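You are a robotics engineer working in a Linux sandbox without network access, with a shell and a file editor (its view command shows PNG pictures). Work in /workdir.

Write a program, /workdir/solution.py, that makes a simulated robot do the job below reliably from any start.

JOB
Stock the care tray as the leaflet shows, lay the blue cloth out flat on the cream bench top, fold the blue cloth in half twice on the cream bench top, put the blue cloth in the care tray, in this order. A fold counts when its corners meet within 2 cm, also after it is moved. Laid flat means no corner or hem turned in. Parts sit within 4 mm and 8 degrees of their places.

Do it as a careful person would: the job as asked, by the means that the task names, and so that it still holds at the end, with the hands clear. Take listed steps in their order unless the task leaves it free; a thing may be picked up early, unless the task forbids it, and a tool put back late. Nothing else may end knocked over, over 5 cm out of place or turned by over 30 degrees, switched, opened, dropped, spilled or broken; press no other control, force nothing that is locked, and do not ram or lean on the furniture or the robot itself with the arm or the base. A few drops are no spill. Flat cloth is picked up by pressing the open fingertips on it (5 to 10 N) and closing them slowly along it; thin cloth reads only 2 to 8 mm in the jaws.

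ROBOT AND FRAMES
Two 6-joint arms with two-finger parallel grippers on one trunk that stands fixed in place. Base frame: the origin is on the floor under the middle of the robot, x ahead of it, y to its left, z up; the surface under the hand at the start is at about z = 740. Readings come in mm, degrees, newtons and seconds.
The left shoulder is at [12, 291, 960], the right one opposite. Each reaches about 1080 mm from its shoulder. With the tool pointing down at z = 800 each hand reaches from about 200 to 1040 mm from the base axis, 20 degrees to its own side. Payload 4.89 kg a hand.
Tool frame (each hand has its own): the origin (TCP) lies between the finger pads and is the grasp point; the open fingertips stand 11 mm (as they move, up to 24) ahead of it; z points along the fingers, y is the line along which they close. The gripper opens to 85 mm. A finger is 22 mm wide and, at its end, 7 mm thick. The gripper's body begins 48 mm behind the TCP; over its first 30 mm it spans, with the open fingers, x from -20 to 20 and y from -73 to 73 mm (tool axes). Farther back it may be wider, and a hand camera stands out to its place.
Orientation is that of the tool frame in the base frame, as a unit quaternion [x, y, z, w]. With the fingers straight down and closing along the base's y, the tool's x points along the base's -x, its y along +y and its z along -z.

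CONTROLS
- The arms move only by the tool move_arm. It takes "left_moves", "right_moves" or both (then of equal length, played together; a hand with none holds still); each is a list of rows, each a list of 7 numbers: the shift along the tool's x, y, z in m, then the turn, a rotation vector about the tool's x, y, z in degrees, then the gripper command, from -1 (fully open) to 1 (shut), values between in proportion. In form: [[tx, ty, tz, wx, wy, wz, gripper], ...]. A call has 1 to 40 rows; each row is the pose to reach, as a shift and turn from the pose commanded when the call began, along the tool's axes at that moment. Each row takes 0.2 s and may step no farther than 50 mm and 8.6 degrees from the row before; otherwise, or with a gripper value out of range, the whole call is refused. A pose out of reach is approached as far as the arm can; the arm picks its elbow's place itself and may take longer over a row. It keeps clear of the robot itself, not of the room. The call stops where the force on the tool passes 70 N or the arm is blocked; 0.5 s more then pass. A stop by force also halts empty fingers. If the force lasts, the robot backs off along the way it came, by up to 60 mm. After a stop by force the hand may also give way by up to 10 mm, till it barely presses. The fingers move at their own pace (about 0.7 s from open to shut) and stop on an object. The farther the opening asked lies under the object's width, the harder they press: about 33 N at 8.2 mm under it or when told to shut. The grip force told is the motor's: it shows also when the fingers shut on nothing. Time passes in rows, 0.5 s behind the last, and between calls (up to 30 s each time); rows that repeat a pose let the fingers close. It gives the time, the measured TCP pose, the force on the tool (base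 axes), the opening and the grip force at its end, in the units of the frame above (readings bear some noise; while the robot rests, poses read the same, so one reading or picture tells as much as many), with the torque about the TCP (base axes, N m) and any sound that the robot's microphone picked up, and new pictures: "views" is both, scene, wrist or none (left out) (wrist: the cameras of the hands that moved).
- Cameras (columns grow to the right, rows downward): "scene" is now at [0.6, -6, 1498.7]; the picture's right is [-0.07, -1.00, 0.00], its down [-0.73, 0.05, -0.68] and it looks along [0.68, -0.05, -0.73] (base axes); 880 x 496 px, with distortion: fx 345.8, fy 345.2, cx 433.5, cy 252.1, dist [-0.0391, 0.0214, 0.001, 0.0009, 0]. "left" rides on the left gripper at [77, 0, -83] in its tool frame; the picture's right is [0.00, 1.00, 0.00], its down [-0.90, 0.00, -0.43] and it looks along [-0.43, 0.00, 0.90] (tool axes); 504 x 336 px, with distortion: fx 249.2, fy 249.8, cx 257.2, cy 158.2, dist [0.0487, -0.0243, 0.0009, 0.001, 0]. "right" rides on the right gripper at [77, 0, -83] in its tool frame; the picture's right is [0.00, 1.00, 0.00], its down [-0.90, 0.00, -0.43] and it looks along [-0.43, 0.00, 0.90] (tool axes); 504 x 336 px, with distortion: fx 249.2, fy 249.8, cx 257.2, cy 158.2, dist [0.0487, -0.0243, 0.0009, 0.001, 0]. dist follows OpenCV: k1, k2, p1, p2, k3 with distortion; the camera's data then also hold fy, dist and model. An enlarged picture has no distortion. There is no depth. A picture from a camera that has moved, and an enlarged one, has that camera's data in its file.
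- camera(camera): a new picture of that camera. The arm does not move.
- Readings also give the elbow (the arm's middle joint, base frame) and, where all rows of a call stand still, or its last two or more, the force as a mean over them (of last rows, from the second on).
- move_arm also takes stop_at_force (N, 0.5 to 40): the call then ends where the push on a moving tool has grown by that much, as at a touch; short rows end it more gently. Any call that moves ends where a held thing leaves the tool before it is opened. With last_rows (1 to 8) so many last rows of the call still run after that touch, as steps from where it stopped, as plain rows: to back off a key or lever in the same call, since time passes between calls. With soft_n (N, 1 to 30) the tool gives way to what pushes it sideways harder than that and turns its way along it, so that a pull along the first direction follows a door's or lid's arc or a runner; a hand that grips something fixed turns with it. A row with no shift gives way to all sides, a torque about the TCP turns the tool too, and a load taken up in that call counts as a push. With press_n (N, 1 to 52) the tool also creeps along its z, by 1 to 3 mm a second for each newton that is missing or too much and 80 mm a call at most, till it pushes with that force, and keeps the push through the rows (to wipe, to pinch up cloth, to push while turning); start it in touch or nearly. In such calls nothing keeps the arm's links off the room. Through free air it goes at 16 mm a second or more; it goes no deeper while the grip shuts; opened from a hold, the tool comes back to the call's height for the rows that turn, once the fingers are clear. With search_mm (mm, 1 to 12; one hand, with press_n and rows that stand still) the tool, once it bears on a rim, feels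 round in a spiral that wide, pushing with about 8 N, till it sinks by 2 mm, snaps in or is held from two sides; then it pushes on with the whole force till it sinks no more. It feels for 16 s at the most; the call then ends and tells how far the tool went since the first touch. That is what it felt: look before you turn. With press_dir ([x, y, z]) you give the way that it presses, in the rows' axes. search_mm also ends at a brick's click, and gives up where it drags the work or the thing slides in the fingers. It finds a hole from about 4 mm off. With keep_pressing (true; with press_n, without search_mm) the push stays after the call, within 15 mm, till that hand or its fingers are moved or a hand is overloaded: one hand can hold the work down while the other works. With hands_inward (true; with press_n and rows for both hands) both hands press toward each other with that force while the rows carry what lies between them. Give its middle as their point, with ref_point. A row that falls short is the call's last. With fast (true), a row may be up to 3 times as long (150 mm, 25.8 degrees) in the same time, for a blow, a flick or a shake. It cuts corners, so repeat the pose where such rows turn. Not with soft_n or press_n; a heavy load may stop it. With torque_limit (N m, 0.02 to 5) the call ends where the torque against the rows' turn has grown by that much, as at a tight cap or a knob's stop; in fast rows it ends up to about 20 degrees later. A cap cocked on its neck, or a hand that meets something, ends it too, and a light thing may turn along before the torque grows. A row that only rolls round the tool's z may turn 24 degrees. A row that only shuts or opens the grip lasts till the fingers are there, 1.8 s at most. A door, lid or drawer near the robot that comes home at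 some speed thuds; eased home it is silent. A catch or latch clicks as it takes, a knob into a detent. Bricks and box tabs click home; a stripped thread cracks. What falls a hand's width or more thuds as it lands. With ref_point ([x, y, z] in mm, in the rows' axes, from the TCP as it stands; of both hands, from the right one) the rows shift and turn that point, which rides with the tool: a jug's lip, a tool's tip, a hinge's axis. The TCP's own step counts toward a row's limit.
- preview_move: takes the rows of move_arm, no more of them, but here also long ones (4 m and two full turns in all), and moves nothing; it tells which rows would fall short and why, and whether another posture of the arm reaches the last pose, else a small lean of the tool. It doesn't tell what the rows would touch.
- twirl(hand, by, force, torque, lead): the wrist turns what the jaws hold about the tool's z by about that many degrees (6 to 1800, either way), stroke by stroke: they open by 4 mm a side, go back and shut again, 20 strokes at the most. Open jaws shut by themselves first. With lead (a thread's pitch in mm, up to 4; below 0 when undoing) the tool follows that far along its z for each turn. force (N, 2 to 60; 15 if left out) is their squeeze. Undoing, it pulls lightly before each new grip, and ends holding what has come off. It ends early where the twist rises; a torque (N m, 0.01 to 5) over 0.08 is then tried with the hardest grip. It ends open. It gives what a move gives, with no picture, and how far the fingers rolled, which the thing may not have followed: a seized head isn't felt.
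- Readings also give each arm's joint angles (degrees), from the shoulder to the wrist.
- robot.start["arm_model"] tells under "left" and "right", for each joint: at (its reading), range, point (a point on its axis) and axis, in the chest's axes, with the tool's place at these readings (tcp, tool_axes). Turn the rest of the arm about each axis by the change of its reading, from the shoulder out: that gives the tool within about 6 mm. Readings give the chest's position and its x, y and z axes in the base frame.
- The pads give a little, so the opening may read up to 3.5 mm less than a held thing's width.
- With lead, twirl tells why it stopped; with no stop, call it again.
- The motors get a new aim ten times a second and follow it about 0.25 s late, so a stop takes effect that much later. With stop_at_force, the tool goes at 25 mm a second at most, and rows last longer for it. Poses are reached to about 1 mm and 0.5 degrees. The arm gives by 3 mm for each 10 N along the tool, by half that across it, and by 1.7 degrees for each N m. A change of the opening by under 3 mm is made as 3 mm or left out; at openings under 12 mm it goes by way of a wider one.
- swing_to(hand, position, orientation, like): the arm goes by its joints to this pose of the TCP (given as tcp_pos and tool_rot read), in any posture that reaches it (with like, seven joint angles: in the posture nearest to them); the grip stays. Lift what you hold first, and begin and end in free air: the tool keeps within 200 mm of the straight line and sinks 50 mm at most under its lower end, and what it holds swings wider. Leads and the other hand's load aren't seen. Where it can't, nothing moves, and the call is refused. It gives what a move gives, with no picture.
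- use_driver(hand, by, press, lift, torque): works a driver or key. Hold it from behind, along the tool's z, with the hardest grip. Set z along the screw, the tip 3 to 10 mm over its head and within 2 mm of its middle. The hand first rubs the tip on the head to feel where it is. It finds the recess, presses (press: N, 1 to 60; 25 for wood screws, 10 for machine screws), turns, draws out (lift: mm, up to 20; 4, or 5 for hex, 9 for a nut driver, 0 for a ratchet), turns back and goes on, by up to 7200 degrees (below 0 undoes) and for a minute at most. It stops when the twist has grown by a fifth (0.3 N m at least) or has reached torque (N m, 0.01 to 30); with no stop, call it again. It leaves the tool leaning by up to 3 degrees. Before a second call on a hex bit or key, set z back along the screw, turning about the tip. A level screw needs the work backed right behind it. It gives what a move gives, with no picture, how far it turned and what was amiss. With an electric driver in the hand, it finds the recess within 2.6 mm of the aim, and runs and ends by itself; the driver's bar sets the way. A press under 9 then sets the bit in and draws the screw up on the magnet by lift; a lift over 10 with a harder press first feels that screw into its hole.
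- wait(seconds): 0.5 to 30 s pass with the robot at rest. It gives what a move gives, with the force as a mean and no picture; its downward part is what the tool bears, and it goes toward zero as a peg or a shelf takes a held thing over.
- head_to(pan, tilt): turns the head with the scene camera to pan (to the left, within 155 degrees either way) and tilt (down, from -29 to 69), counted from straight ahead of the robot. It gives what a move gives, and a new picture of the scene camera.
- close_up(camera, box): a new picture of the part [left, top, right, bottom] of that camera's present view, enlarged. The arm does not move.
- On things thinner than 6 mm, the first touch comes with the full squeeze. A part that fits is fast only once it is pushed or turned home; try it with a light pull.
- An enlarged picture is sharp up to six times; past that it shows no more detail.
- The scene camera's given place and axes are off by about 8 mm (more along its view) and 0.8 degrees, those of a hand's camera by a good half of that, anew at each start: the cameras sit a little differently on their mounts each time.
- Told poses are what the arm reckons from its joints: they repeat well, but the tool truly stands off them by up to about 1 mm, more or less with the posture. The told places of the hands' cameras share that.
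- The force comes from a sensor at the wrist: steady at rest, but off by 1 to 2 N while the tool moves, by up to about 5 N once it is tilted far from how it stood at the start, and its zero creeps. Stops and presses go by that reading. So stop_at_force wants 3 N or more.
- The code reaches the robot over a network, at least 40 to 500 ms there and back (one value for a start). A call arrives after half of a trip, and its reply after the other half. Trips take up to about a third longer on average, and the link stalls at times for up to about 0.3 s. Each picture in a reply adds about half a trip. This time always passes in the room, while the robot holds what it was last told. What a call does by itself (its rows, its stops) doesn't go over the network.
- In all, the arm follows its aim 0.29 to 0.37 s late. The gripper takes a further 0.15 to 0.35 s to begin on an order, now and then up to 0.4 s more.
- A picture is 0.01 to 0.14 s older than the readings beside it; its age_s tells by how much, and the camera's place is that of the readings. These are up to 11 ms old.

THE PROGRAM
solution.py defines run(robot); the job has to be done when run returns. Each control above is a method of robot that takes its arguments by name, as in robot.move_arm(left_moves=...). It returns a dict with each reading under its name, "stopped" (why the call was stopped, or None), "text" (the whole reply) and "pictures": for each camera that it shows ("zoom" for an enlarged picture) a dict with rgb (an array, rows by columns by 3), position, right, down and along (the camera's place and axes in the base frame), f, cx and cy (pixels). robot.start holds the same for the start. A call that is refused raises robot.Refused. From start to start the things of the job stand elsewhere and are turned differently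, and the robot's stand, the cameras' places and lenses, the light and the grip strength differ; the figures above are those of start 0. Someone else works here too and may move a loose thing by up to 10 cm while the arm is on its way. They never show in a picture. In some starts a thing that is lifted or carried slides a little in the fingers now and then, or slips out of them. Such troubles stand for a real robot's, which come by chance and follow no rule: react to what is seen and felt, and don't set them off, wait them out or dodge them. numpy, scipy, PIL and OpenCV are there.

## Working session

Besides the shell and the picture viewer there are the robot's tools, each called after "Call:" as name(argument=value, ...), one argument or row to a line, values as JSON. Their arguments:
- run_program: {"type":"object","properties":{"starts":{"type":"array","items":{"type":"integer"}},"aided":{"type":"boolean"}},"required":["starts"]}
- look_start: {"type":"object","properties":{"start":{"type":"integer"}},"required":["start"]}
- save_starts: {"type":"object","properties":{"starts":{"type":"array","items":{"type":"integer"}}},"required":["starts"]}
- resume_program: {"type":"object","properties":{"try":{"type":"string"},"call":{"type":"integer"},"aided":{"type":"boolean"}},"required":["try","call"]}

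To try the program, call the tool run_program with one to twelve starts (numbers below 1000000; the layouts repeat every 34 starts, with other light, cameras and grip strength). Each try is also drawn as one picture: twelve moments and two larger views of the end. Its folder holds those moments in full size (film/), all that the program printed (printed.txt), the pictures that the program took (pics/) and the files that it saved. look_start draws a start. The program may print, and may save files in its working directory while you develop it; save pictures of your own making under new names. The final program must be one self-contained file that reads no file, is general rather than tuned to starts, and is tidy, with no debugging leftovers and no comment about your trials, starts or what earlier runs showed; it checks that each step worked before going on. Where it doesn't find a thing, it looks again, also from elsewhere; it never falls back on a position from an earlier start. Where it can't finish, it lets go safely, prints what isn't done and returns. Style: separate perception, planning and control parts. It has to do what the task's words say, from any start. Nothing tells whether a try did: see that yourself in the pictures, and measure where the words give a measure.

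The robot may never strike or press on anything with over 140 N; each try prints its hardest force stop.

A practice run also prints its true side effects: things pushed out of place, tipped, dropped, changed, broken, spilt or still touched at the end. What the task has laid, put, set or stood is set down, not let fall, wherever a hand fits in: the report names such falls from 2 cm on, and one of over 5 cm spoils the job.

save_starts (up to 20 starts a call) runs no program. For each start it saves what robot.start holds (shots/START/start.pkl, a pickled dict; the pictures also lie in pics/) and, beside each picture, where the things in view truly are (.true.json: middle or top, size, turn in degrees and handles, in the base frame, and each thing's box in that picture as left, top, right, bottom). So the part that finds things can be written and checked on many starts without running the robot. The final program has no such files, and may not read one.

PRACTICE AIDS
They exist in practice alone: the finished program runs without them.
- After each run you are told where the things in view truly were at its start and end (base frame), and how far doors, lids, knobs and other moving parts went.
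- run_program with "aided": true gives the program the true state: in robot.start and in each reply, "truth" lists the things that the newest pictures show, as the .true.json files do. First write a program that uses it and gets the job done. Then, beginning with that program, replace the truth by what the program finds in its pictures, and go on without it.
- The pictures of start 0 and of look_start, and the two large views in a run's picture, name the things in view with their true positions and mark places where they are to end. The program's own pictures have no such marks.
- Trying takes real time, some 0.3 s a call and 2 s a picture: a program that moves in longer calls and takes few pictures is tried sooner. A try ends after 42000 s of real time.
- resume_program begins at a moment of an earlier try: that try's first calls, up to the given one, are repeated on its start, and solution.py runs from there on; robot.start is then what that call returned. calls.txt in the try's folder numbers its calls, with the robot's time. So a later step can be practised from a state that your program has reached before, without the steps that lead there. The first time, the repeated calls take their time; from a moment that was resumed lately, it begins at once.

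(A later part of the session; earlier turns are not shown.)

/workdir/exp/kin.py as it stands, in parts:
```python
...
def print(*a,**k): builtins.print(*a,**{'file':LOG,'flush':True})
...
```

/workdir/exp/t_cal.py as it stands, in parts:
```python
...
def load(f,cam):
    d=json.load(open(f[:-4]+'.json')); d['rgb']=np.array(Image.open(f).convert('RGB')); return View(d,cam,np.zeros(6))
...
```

```bash
cd /workdir && cat src/h_grasps.py src/m_control.py && cat tile.py mk.sh res.sh
```

```text
Grasp = namedtuple("Grasp", "cost hand yaw pitch seat_yaw")


def open_for(kind):
    return 2 * kind.radius + 16


def grasp_pose(kind, foot, yaw, pitch, lift=0.0):
    return Pose(foot + UP * (kind.hold + lift + 0.2 * pitch), tool_axes(yaw, pitch))


def grasp_room(arm, world, kind, foot, yaw, pitch):
    """Clearance for coming down on an upright item; negative if the arm cannot."""
    poses = [grasp_pose(kind, foot, yaw, pitch, lift) for lift in (0, 35, kind.height - kind.hold + 50)]
    if min(arm.slack(pose) for pose in poses) < 12:
        return -1e3
    return min(world.clearance(arm.spheres(pose, open_for(kind)), kind) for pose in poses)


def crowding(room):
    return 3.0 * max(0.0, 16.0 - room)


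def plan_grasps(arms, world, item, seat, turn=None):
    """Ways to take an upright item to a seat, the best first; turn is the one that its label asks for."""
    kind, yaws, plans = item.kind, np.arange(-180, 180, 10), []
    for arm, pitch in itertools.product(arms.values(), (0, 10, 20, 30)):
        if len(plans) > 200 and pitch:
            continue
        takes = [(yaw, grasp_room(arm, world, kind, item.foot, yaw, pitch)) for yaw in yaws]
        seats = [(yaw, grasp_room(arm, world, kind, seat, yaw, pitch)) for yaw in yaws]
        facings = [bearing(place - arm.base) for place in (item.foot, seat)]
        for (yaw, room), (seat_yaw, seat_room) in itertools.product(takes, seats):
            if min(room, seat_room) > 2:
                cost = (crowding(room) + crowding(seat_room) + 1.5 * pitch + 0.02 * apart(seat, arm.base)
                        + 0.04 * (abs(wrap(yaw - facings[0])) + abs(wrap(seat_yaw - facings[1]))))
                if turn is not None:
                    left = wrap(turn - (seat_yaw - yaw))
                    seat_yaw, cost = (seat_yaw + left, cost) if abs(left) <= 5 else (seat_yaw, cost + 15 + 0.1 * abs(left))
                plans.append(Grasp(cost, arm.hand, float(yaw), pitch, float(seat_yaw)))
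    return sorted(plans)


def plan_stroke(arms, world, kind, turn):
    """Hand, pitch, first and last yaw for as much of a turn of a seated item as there is room for."""
    seat, best = world.tray.hole(kind, Tray.FLOOR), None
    for arm, pitch in itertools.product(arms.values(), (0, 15)):
        facing = bearing(seat - arm.base)
        yaws = facing + math.copysign(1, turn) * np.arange(-150, 151, 5)
        free = [grasp_room(arm, world, kind, seat, yaw, pitch) > 5 for yaw in yaws]
        for i in np.flatnonzero(free):
            span = min(abs(turn), 5.0 * (len(list(itertools.takewhile(bool, free[i:]))) - 1))
            last = yaws[i] + math.copysign(span, turn)
            merit = span - pitch - 0.02 * abs((yaws[i] + last) / 2 - facing)
            if span > 0 and (best is None or merit > best[0]):
                best = (merit, arm.hand, pitch, float(yaws[i]), float(last))
    return best and best[1:]


def plan_relay(arms, world, item):
    """A grasp and a place on the bench from where the item can be taken to its hole, or None."""
    seat = world.tray.hole(item.kind, Tray.FLOOR)
    for place in world.roomy_places((item.foot + seat) / 2, item.kind)[:12]:
        first = plan_grasps(arms, world, item, place)
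        if first and plan_grasps(arms, world, Item(item.kind, place, UP), seat):
            return first[0], place
    return None


def grip_width(item, closing):
    """The item's size along the line on which the fingers close."""
    return item.kind.height if abs(item.axis @ closing) > 0.7 else 2 * item.kind.radius


def fallen_grasp(item, turn, pitch, offset):
    """The pose that takes a fallen item with the fingertips just clear of what it lies on.

    turn and pitch count from its axis; offset is from its middle, the way that the hand faces."""
    along = bearing(item.axis)
    axes, slant = tool_axes(along + turn, pitch), rotation(heading(along - 90) * rise_of(item.axis))
    depth = min(8, item.kind.radius - 11 * abs(axes[2, 0]) - 2) / -axes[2, 2]
    reach = offset * heading(along + turn) + axes[:, 2] * (depth - fingertip_lead(grip_width(item, slant @ axes[:, 1])))
    return Pose(middle_of(item) + slant @ reach, slant @ axes)


def fits_from_above(arm, world, kind, pose, opening, margin=0.5):
    poses = [Pose(pose.p + UP * height, pose.R) for height in (0, 25, 70)]
    return all(arm.slack(each) > 8 and world.clearance(arm.spheres(each, opening), kind) > margin for each in poses)


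def plan_putting(arm, world, item, take, places, standing):
    """The pose that puts a fallen item down on one of the places: standing, or lying so that it can be stood up."""
    kind, along = item.kind, bearing(item.axis)
    raised = rotation(heading(along - 90) * (90 * standing - rise_of(item.axis)))
    for place, aside in itertools.product(places, (0, -45, 45) if standing else (130, 230)):
        turn = rotation(UP * (bearing(place - arm.base) + aside - along)) @ raised
        middle = place + UP * (kind.height / 2 if standing else kind.radius)
        put = Pose(middle + turn @ (take.p - middle_of(item)), turn @ take.R)
        if fits_from_above(arm, world, kind, put, FULL_OPENING, 4):
            return put
    return None


def plan_righting(arms, world, item, margin=0.5):
    """How to take a fallen item and put it down: upright if that can be, else lying so that it can be righted.

    Returns the hand, the pose and the opening to take it with and the pose to put it down in, or None."""
    kind, places = item.kind, world.roomy_places(item.foot, item.kind)[:25]
    grasps = [(0, pitch, 0.1 * kind.height) for pitch in (-52, -42)]
    grasps += [(turn, pitch, way * share * kind.height) for share in (0.1, -0.1, -0.3) for pitch in (0, 25, -25)
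               for turn, way in ((0, 1), (180, -1))]
    if kind.height < FULL_OPENING - 8:
        grasps += itertools.product((90, -90), (0, 20), (0, 6.5, -6.5))
    for turn, pitch, offset in grasps:
        take = fallen_grasp(item, turn, pitch, offset)
        for play, arm in itertools.product((13, 7), sorted(arms.values(), key=lambda arm: apart(arm.base, item.foot))):
            opening = grip_width(item, take.R[:, 1]) + play
            put = (fits_from_above(arm, world, kind, take, opening, margin)
                   and plan_putting(arm, world, item, take, places, pitch < -40))
            if put:
                return arm.hand, take, opening, put
    return None


def plan_nudge(arms, world, item, length=35.0):
    """How to drag a fallen item out into the open under the fingertips: hand, opening, first and last pose. Or None."""
    def room(way):
        spine = item_spheres(item)[:, :3] + length * way
        return min(world.distance(spine, kind).min(), world.bench.inset(spine).min())

    kind, along = item.kind, bearing(item.axis)
    ways = sorted(map(heading, along + np.arange(0, 360, 45)), key=room, reverse=True)
    height = kind.radius / max(apart(item.axis, (0, 0)), 0.6)
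    fingers = ((0, kind.radius), (180, kind.radius), (0, 0), (180, 0), (90, 0), (-90, 0))
    for way, (turn, opening), lean, arm in itertools.product(ways[:3], fingers, (0, 20), arms.values()):
        axes = leaned(tool_axes(along + turn), bearing(-way), lean)
        touch = middle_of(item) - axes[:, 2] * height + way * (0 if opening else 4)
        poses = [fingertips_at(touch + way * shift, axes, opening) for shift in (0, length)]
        if all(fits_from_above(arm, world, kind, pose, opening) for pose in poses):
            return arm.hand, opening, poses
    return None


# ======================================================================================
# Control
# ======================================================================================

class Control:
    """The robot's arms, grippers and cameras."""

    def __init__(self, robot, world):
        self.robot, self.world, self.state = robot, world, dict(robot.start)
        self.arms = {hand: Arm(hand, robot.start) for hand in HANDS}
        self.asked = {hand: min(self.opening(hand), FULL_OPENING) for hand in HANDS}
        self.loads = dict.fromkeys(HANDS)
        self.mounts = {camera: np.zeros(6) for camera in ("scene", *HANDS)}

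    def call(self, control, **arguments):
        reply = getattr(self.robot, control)(**arguments)
        self.state.update(reply)
        return reply

    def pose(self, hand):
        return Pose(np.array(self.state[hand + "_tcp_pos"], float),
                    Rotation.from_quat(self.state[hand + "_tool_rot"]).as_matrix())

    def opening(self, hand):
        return float(self.state[hand + "_opening"])

    def force(self, hand):
        return np.array(self.state[hand + "_ft_force"], float)

    def carried(self, hand):
        load, pose = self.loads[hand], self.pose(hand)
        return Item(load.kind, pose.p + pose.R @ load.foot, pose.R @ load.axis)

    def spheres(self, hand):
        return self.arms[hand].spheres(self.pose(hand), self.opening(hand))

    def _rows(self, hand, poses, openings):
        """Rows count from the commanded pose, which lies off the measured one by what the arm gives."""
        now, force = self.pose(hand), self.force(hand)
        give = (now.R.T @ force) * (0.15, 0.15, 0.3) if norm(force) > 3 else np.zeros(3)
        return [[*((now.R.T @ (pose.p - now.p) + give) / 1000).tolist(), *rotation_vector(now.R.T @ pose.R).tolist(),
                 1 - 2 * min(max(float(opening), 0.0), FULL_OPENING) / FULL_OPENING]
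                for pose, opening in zip(poses, openings)]

    def play(self, paths, openings=None, **options):
        """Plays equally long lists of poses, by hand. Returns why the move stopped early, or None."""
        count = len(next(iter(paths.values())))
        openings = {hand: np.broadcast_to((openings or self.asked).get(hand, self.asked[hand]), count)
                    for hand in paths}
        for first in range(0, count, 40):
            part = slice(first, first + 40)
            rows = {hand + "_moves": self._rows(hand, path[part], openings[hand][part]) for hand, path in paths.items()}
            try:
                reply = self.call("move_arm", **options, **rows)
            except self.robot.Refused as refusal:
                note("   REFUSED", str(refusal), traceback.format_stack()[-5:-1])
                return str(refusal)
            self.asked.update({hand: float(openings[hand][part][-1]) for hand in paths})
            if reply["stopped"]:
                return reply["stopped"]
            if not options and any(norm(self.pose(hand).p - path[part][-1].p) > 12 for hand, path in paths.items()):
                return "fell short"
        return None

    def move(self, stations, pace=45.0, openings=None, **options):
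        """Moves the hands in step along straight lines through their stations."""
        paths = {hand: [self.pose(hand)] for hand in stations}
        for goals in zip(*stations.values()):
            count = max(self.arms[hand].steps_between(paths[hand][-1], goal, pace) for hand, goal in zip(stations, goals))
            for hand, goal in zip(stations, goals):
                paths[hand] += self.arms[hand].between(paths[hand][-1], goal, count)
        return self.play({hand: path[1:] for hand, path in paths.items()}, openings, **options)

    def lift(self, hands, height, pace=30.0):
        """Straight up, or as far as the arms reach."""
        goals = {}
        for hand in hands:
            now = self.pose(hand)
            poses = [Pose(now.p + UP * height * share, now.R) for share in (1.0, 0.75, 0.5, 0.25)]
            goals[hand] = [next((pose for pose in poses if self.arms[hand].slack(pose) > 2), now)]
        return self.move(goals, pace)

    def grip(self, hands, opening, **options):
        return self.play({hand: [self.pose(hand)] for hand in hands}, dict.fromkeys(hands, opening), **options)

    def route(self, hand, goal, opening=None, pace=45.0):
        width = max(self.opening(hand), opening or 0.0)
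        return plan_route(self.arms[hand], self.world, self.pose(hand), goal, width, self.spheres(OTHER[hand]),
                          self.loads[hand], pace)

    def travel(self, hand, goal, opening=None, pace=45.0):
        """Takes a hand to a pose in free air by a clear way. Returns why it did not get there, or None."""
        poses = self.route(hand, goal, opening, pace)
        if poses is None:
            return "no clear way"
        return self.play({hand: poses}, None if opening is None else {hand: opening})

    def rest(self, hands=HANDS):
        for hand in sorted(hands, key=lambda hand: -self.pose(hand).p[2]):
            goal, now = self.arms[hand].rest(), self.pose(hand)
            if norm(now.p - goal.p) > 10:
                self.travel(hand, goal)

    def _view(self, picture, camera):
        return View(picture, camera, self.mounts[camera]).hide(np.vstack([self.spheres(hand) for hand in HANDS]))

    def turn_head(self, target):
        sight = np.asarray(target, float) - self.robot.start["pictures"]["scene"]["position"]
        reply = self.call("head_to", pan=bearing(sight), tilt=math.degrees(math.atan2(-sight[2], apart(sight, (0, 0)))))
        return self._view(reply["pictures"]["scene"], "scene")

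    def look(self, camera):
        return self._view(self.call("camera", camera=camera)["pictures"][camera], camera)

    def enlarge(self, view, points, margin=0.0):
        """An enlarged picture of the part of the camera's present view that holds the points."""
        points = np.atleast_2d(points)
        pixels = view.project(points)
        pad = margin * view.focal[0] / max(((points - view.eye) @ view.axes[:, 2]).min(), 30.0)
        low = np.clip(pixels.min(0) - pad, 0, view.size - 24)
        high = np.clip(pixels.max(0) + pad, low + 24, view.size)
        reply = self.call("close_up", camera=view.camera, box=[int(value) for value in (*low, *high)])
        return self._view(reply["pictures"]["zoom"], view.camera)

    def look_closely(self, camera, points, margin):
        return self.enlarge(self.look(camera), points, margin)
#!/usr/bin/env python3
import sys, cv2, numpy as np, os
def tile(files,out,cols=2,w=880,label=True):
    ims=[]
    for f in files:
        im=cv2.imread(f) if isinstance(f,str) else f
        im=cv2.resize(im,(w,int(im.shape[0]*w/im.shape[1])),interpolation=cv2.INTER_AREA if w<im.shape[1] else cv2.INTER_CUBIC)
        if label and isinstance(f,str): cv2.putText(im,os.path.basename(f)[:-4],(4,14),0,0.5,(0,0,255),1)
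        ims.append(im)
    h=max(i.shape[0] for i in ims)
    ims=[np.vstack([i,np.zeros((h-i.shape[0],w,3),np.uint8)]) for i in ims]
    while len(ims)%cols: ims.append(np.zeros((h,w,3),np.uint8))
    cv2.imwrite(out,np.vstack([np.hstack(ims[r:r+cols]) for r in range(0,len(ims),cols)]))
if __name__=='__main__':
    tile(sys.argv[4:],sys.argv[1],int(sys.argv[2]),int(sys.argv[3]))
#!/bin/bash
cd /workdir; cat src/[a-x]_*.py src/z_debug.py exp/$1.py > solution.py; python3 -c "exec(open('solution.py').read().replace('open(\"log.txt\"','open(\"/dev/null\"'))" && date
#!/bin/bash
# usage: res.sh NAME RUNDIR... : build solution.py for resuming; calibrations of all given runs are embedded
cd /workdir; N=$1; shift
python3 - "$@" > exp/_pre.py <<'P'
import sys,pickle,base64
out=[]
for r in sys.argv[1:]:
    s=int(r.split('_start')[1]); cal=pickle.load(open('runs/%s/cal.pkl'%r,'rb'))
    if len(cal)>3: st=cal[3]
    else:
        st=pickle.load(open('shots/%d/start.pkl'%s,'rb')); st={'arm_model':st['arm_model'],'chest position':st['chest position'],'pictures':{'scene':{'position':st['pictures']['scene']['position']}}}
    out.append((cal[:3],st,cal[4] if len(cal)>4 else False))
print('import base64\nPRE=pickle.loads(base64.b64decode(%r))'%base64.b64encode(pickle.dumps(out)))
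print('''
class Proxy:
    def __init__(self, robot, start): self._r, self.start = robot, start
    def __getattr__(self, k): return getattr(self._r, k)
def resumed(robot):
    T = robot.head_to(pan=-5, tilt=48)["truth"]
    c = [t for t in T if t["name"] == "care tray" and "centre" in t][0]
    (mounts, refs, pl), st, stocked = min(PRE, key=lambda e: apart(e[0][2][1][0], c["centre"]) * 0.1 + abs(wrap(e[0][2][1][1] - c["yaw"])))
    world = World(); control = Control(Proxy(robot, {**robot.start, **st}), world); survey = Survey(control); _N[0] = 1
    control.mounts, survey.references = mounts, refs
    world.bench, world.tray, world.leaflet = Bench(*pl[0]), Tray(at(c["centre"], BENCH_Z), c["yaw"]), Leaflet(*pl[2])
    control.rest(); T = control.call("camera", camera="scene")["truth"]
    for k in LEAFLET_ORDER:
        t = truth(k.name)
        if stocked: world.stocked.append(k)
        elif t: world.items[k] = Item(k, at(t["centre"], BENCH_Z), UP)
    return control, survey
''')
P
cat exp/_pre.py exp/$N.py > exp/_all.py; ./mk.sh _all
```

```bash
cd /workdir && P=runs/109_start171/pics; python3 tile.py v/a.png 5 360 $P/094_zoom.png $P/098_zoom.png $P/105_zoom.png $P/108_zoom.png $P/112_zoom.png $P/114_zoom.png $P/122_zoom.png $P/125_zoom.png $P/129_zoom.png $P/132_zoom.png $P/139_zoom.png $P/142_zoom.png $P/151_zoom.png $P/155_zoom.png $P/158_zoom.png
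```

```text
(no output)
```

View /workdir/v/a.png

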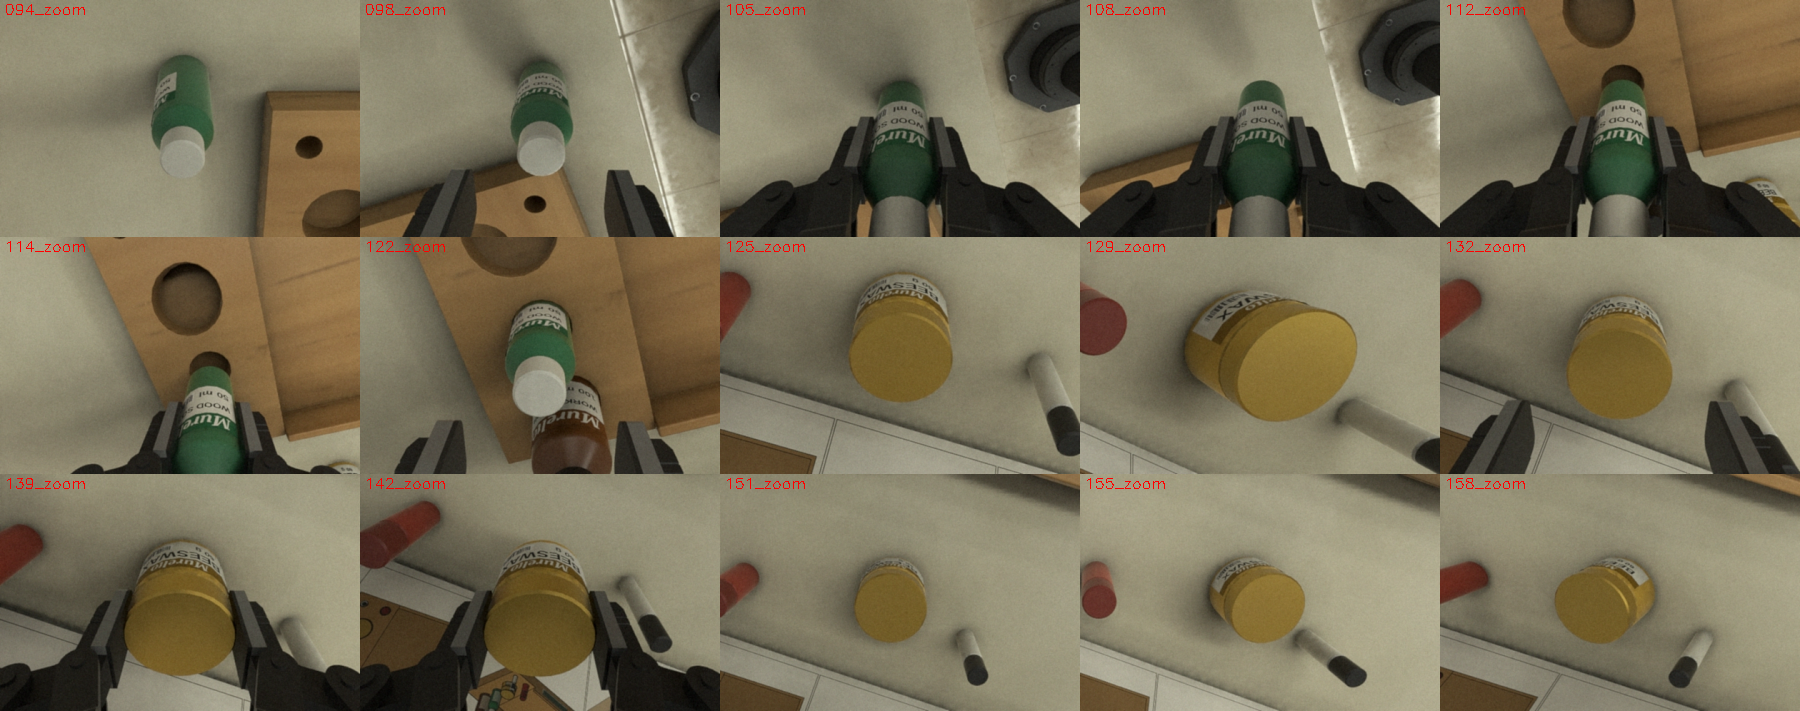

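Call:
save_starts(
  starts=[157,158,159,160,161,162,163,164,165,166,167,168,169,170,171,172,173,174,175,176],
)

```text
shots/157: start.pkl, pics/000_scene.true.json, pics/000_right.true.json, pics/000_left.true.json
shots/158: start.pkl, pics/000_scene.true.json, pics/000_right.true.json, pics/000_left.true.json
shots/159: start.pkl, pics/000_scene.true.json, pics/000_right.true.json, pics/000_left.true.json
shots/160: start.pkl, pics/000_scene.true.json, pics/000_right.true.json, pics/000_left.true.json
shots/161: start.pkl, pics/000_scene.true.json, pics/000_right.true.json, pics/000_left.true.json
shots/162: start.pkl, pics/000_scene.true.json, pics/000_right.true.json, pics/000_left.true.json
shots/163: start.pkl, pics/000_scene.true.json, pics/000_right.true.json, pics/000_left.true.json
shots/164: start.pkl, pics/000_scene.true.json, pics/000_right.true.json, pics/000_left.true.json
shots/165: start.pkl, pics/000_scene.true.json, pics/000_right.true.json, pics/000_left.true.json
shots/166: start.pkl, pics/000_scene.true.json, pics/000_right.true.json, pics/000_left.true.json
shots/167: start.pkl, pics/000_scene.true.json, pics/000_right.true.json, pics/000_left.true.json
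shots/168: start.pkl, pics/000_scene.true.json, pics/000_right.true.json, pics/000_left.true.json
shots/169: start.pkl, pics/000_scene.true.json, pics/000_right.true.json, pics/000_left.true.json
shots/170: start.pkl, pics/000_scene.true.json, pics/000_right.true.json, pics/000_left.true.json
shots/171: start.pkl, pics/000_scene.true.json, pics/000_right.true.json, pics/000_left.true.json
shots/172: start.pkl, pics/000_scene.true.json, pics/000_right.true.json, pics/000_left.true.json
shots/173: start.pkl, pics/000_scene.true.json, pics/000_right.true.json, pics/000_left.true.json
shots/174: start.pkl, pics/000_scene.true.json, pics/000_right.true.json, pics/000_left.true.json
shots/175: start.pkl, pics/000_scene.true.json, pics/000_right.true.json, pics/000_left.true.json
shots/176: start.pkl, pics/000_scene.true.json, pics/000_right.true.json, pics/000_left.true.json
```

```bash
cd /workdir && cat exp/mk_cal.py; cat src/c_view.py; ls shots/171 shots/171/pics; python3 -c "
import json;d=json.load(open('shots/171/pics/000_scene.true.json'));print(str(d)[:2500])"
```

```text
import sys,pickle; RUN='runs/'+sys.argv[1]; __name__='m'
exec(open('/workdir/exp/t_cal.py').read())
vs=views_of(RUN); whole=load(vs[0][0],'scene'); bench=find_bench(whole); refs={'scene':bench_colour(whole,None)}
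rough=spot_tray(whole,bench,refs['scene']); close=load(vs[0][1],'scene')
s,tray=max((match_holes(close,Tray(rough.centre,rough.yaw+t),LEAFLET_ORDER,25,7) for t in(0,180)),key=lambda m:m[0])
V=[load(b,c) for a,b,c in vs[1:-1]]; G=[match_holes(v,tray,LEAFLET_ORDER,90,5)[1] for v in V]
for a,b,c in vs[1:-1]:
    v=load(a,c)
    if c not in refs or v.eye[2]>1190: refs[c]=bench_colour(v,tray)
T,m,_=fit_tray(V,G,LEAFLET_ORDER,{c:np.zeros(6) for c in('scene','left','right')},['left','right'])
c=load(vs[-1][1],'scene'); m=fit_tray([c],[match_holes(c,tray,LEAFLET_ORDER,25,4)[1]],LEAFLET_ORDER,m,['scene'],T)[1]
whole=load(vs[-1][0],'scene'); whole.remount(m['scene']); bench=find_bench(whole); leaf=find_leaflet(whole,bench,refs['scene'])
st=pickle.load(open('shots/%s/start.pkl'%RUN.split('start')[1],'rb')); st={'arm_model':st['arm_model'],'chest position':st['chest position'],'pictures':{'scene':{'position':st['pictures']['scene']['position']}}}
pickle.dump((m,refs,[(t.centre,t.yaw) for t in(bench,T,leaf)],st,True),open(RUN+'/cal.pkl','wb')); print(T.centre,T.yaw,bench.centre)


# ======================================================================================
# Perception
# ======================================================================================

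class View:
    """A picture with its camera. mount corrects the told camera: turn, then shift, in its own axes."""

    def __init__(self, picture, camera, mount):
        self.camera = camera
        self.rgb = np.asarray(picture["rgb"], np.float32)
        self.told = Pose(np.array(picture["position"], float),
                         np.column_stack([picture["right"], picture["down"], picture["along"]]))
        self.focal = np.array([picture["f"], picture.get("fy", picture["f"])], float)
        self.middle = np.array([picture["cx"], picture["cy"]], float)
        self.dist = np.array(picture["dist"], float) if picture.get("dist") is not None else np.zeros(5)
        self.size = np.array(self.rgb.shape[1::-1])
        self.unhidden = np.ones(self.rgb.shape[:2], np.float32)
        self.remount(mount)

    def hide(self, spheres):
        """Marks the parts of the picture that show the robot, given as spheres."""
        for *centre, radius in spheres:
            depth = (centre - self.eye) @ self.axes[:, 2]
            if depth > max(3 * radius, 0.5 * norm(centre - self.eye)):
                size = (radius + 3) * self.focal[0] / depth
                cv2.circle(self.unhidden, tuple(int(value) for value in self.project(centre)), int(size), 0, -1)
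        return self

    def remount(self, mount):
        self.eye = self.told.p + self.told.R @ mount[3:]
        self.axes = self.told.R @ rotation(mount[:3])

    def project(self, points):
        local = (np.asarray(points, float) - self.eye) @ self.axes
        depth = np.maximum(local[..., 2], 1.0)
        x, y = local[..., 0] / depth, local[..., 1] / depth
        if self.dist.any():
            k1, k2, p1, p2, k3 = self.dist
            r = np.minimum(x * x + y * y, 3.0)
            gain = 1 + r * (k1 + r * (k2 + r * k3))
            x, y = (x * gain + 2 * p1 * x * y + p2 * (r + 2 * x * x),
                    y * gain + p1 * (r + 2 * y * y) + 2 * p2 * x * y)
        return np.stack([x, y], -1) * self.focal + self.middle

    def rays(self, pixels):
        flat = (np.asarray(pixels, float).reshape(-1, 2) - self.middle) / self.focal
        if self.dist.any():
            flat = cv2.undistortPoints(flat[:, None], np.eye(3), self.dist)[:, 0]
        return np.column_stack([flat, np.ones(len(flat))]) @ self.axes.T

    def onto(self, pixels, z):
        """Where the rays through the pixels meet the level plane at z."""
        rays = self.rays(pixels)
        return self.eye + rays * ((z - self.eye[2]) / rays[:, 2])[:, None]

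    def _read(self, layer, points, outside):
        pixels = self.project(points).astype(np.float32)
        sheet = pixels.reshape(-1, pixels.shape[-2], 2) if pixels.ndim > 1 else pixels.reshape(1, 1, 2)
        seen = cv2.remap(layer, sheet, None, cv2.INTER_LINEAR, borderValue=(outside,) * 3)
        return seen.reshape(pixels.shape[:-1] + layer.shape[2:])

    def colours(self, points):
        """Colours seen at an array of points, NaN outside the picture."""
        return self._read(self.rgb, points, np.nan)

    def shows(self, points):
        return self._read(self.unhidden, points, 0.0) > 0.5


class Plan:
    """A level grid for redrawing pictures as seen from above: rows run along x, columns along y."""

    def __init__(self, low, high, z, step):
        self.low, self.z, self.step = np.array(low[:2], float), z, step
        x, y = np.arange(low[0], high[0], step), np.arange(low[1], high[1], step)
        self.points = np.stack(np.broadcast_arrays(x[:, None], y[None, :], float(z)), -1)

    @classmethod
    def around(cls, centre, half, z, step):
        return cls(np.array(centre[:2]) - half, np.array(centre[:2]) + half, z, step)

    def place(self, cells):
        cells = np.asarray(cells, float)
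        return np.concatenate([self.low + cells * self.step, np.full(cells.shape[:-1] + (1,), self.z)], -1)

    def cell(self, points):
        return (np.asarray(points, float)[..., :2] - self.low) / self.step

    def read(self, layer, points, outside=0.0):
        cells = np.moveaxis(self.cell(points), -1, 0)
        return ndimage.map_coordinates(np.asarray(layer, np.float32), cells, order=1, cval=outside)


def tones(rgb):
    return np.log(rgb + 8.0)


def find_edges(view, points, outward, reach, brighter_outside=False):
    """The clearest change of colour within reach of each point, along its outward direction.

    Returns the pixels and the heights of the steps found there; 0 where nothing is seen."""
    pace = min(0.25, reach / 12)
    shifts = np.arange(-reach - 1.0, reach + 1.0 + pace / 2, pace)
    profile = tones(view.colours(points[:, None] + shifts[:, None] * outward[:, None]))
    slope = ndimage.gaussian_filter1d(profile, 0.45 / pace, axis=1, order=1, mode="nearest") / pace
    steps = slope.mean(2) if brighter_outside else np.sqrt((slope ** 2).mean(2))
    steps = np.nan_to_num(steps)
    rows = np.arange(len(points))
    best = np.argmax(steps * np.exp(-0.5 * (shifts / reach) ** 2), 1).clip(1, len(shifts) - 2)
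    before, peak, after = steps[rows, best - 1], steps[rows, best], steps[rows, best + 1]
    between = np.clip(0.5 * (after - before) / np.maximum(2 * peak - before - after, 1e-6), -1, 1)
    found = points + (shifts[best] + between * pace)[:, None] * outward
    return view.project(found), np.where(np.isnan(profile).any((1, 2)), 0.0, peak)


def robust_step(design, offsets, weights, trust, moved, tolerances):
    """The change of parameters that explains most of the offsets; trust holds moved plus the change near zero."""
    change = np.zeros(len(trust))
    for tolerance in tolerances:
        scale = np.sqrt(weights) / (1 + ((offsets - design @ change) / tolerance) ** 2)
        change = np.linalg.lstsq(np.vstack([design * scale[:, None], np.diag(trust)]),
                                 np.r_[offsets * scale, -moved * trust], rcond=None)[0]
    return change
shots/171:
pics
start.pkl

shots/171/pics:
000_left.json
000_left.png
000_left.true.json
000_right.json
000_right.png
000_right.true.json
000_scene.json
000_scene.png
000_scene.true.json
{'time_s': 0.0, 'things': [{'name': 'care tray', 'centre': [660.0, -220.0, 760.0], 'size': [310.0, 224.0, 40.0], 'yaw': -90.0, 'tilt': 0, 'foot_top_z': [740.0, 780.0], 'box': [450, 228, 600, 313]}, {'name': 'worktop oil bottle', 'centre': [702.0, -525.0, 793.0], 'size': [40.0, 40.0, 106.0], 'yaw': -90.0, 'tilt': 0, 'foot_top_z': [740.0, 846.0], 'box': [627, 218, 654, 259]}, {'name': 'wood soap bottle', 'centre': [539.0, -427.0, 789.0], 'size': [32.0, 32.0, 98.0], 'yaw': -2.0, 'tilt': 0, 'foot_top_z': [740.0, 838.0], 'box': [614, 275, 639, 313]}, {'name': 'beeswax jar', 'centre': [885.0, -216.0, 766.0], 'size': [48.0, 48.0, 52.0], 'yaw': -69.0, 'tilt': 0, 'foot_top_z': [740.0, 792.0], 'box': [492, 192, 511, 217]}, {'name': 'touch-up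 stick', 'centre': [895.0, -307.0, 775.0], 'size': [21.0, 21.0, 70.0], 'yaw': -139.0, 'tilt': 0, 'foot_top_z': [740.0, 810.0], 'box': [530, 186, 540, 210]}, {'name': 'touch-up pen', 'centre': [897.0, -132.0, 776.0], 'size': [14.0, 14.0, 72.0], 'yaw': -73.0, 'tilt': 0, 'foot_top_z': [740.0, 812.0], 'box': [468, 189, 475, 212]}, {'name': 'blue cloth', 'centre': [661.0, 143.0, 757.0], 'corners': [[657.0, 269.0, 741.0], [646.0, 24.0, 774.0], [752.0, 32.0, 741.0], [659.0, 270.0, 755.0]], 'top_z': 793.0, 'own_corners': [[657.0, 269.0, 741.0], [666.0, 164.0, 740.0], [752.0, 32.0, 741.0], [601.0, 159.0, 741.0]], 'lies_open': 0.26, 'box': [313, 250, 420, 302]}, {'name': 'cream bench top', 'top': [880.0, -50.0, 740.0], 'size': [1280.0, 780.0], 'yaw': -90.0}, {'name': 'care tray', 'top': [660.0, -174.0, 746.0], 'size': [198.0, 204.0], 'yaw': -90.0}]}
```

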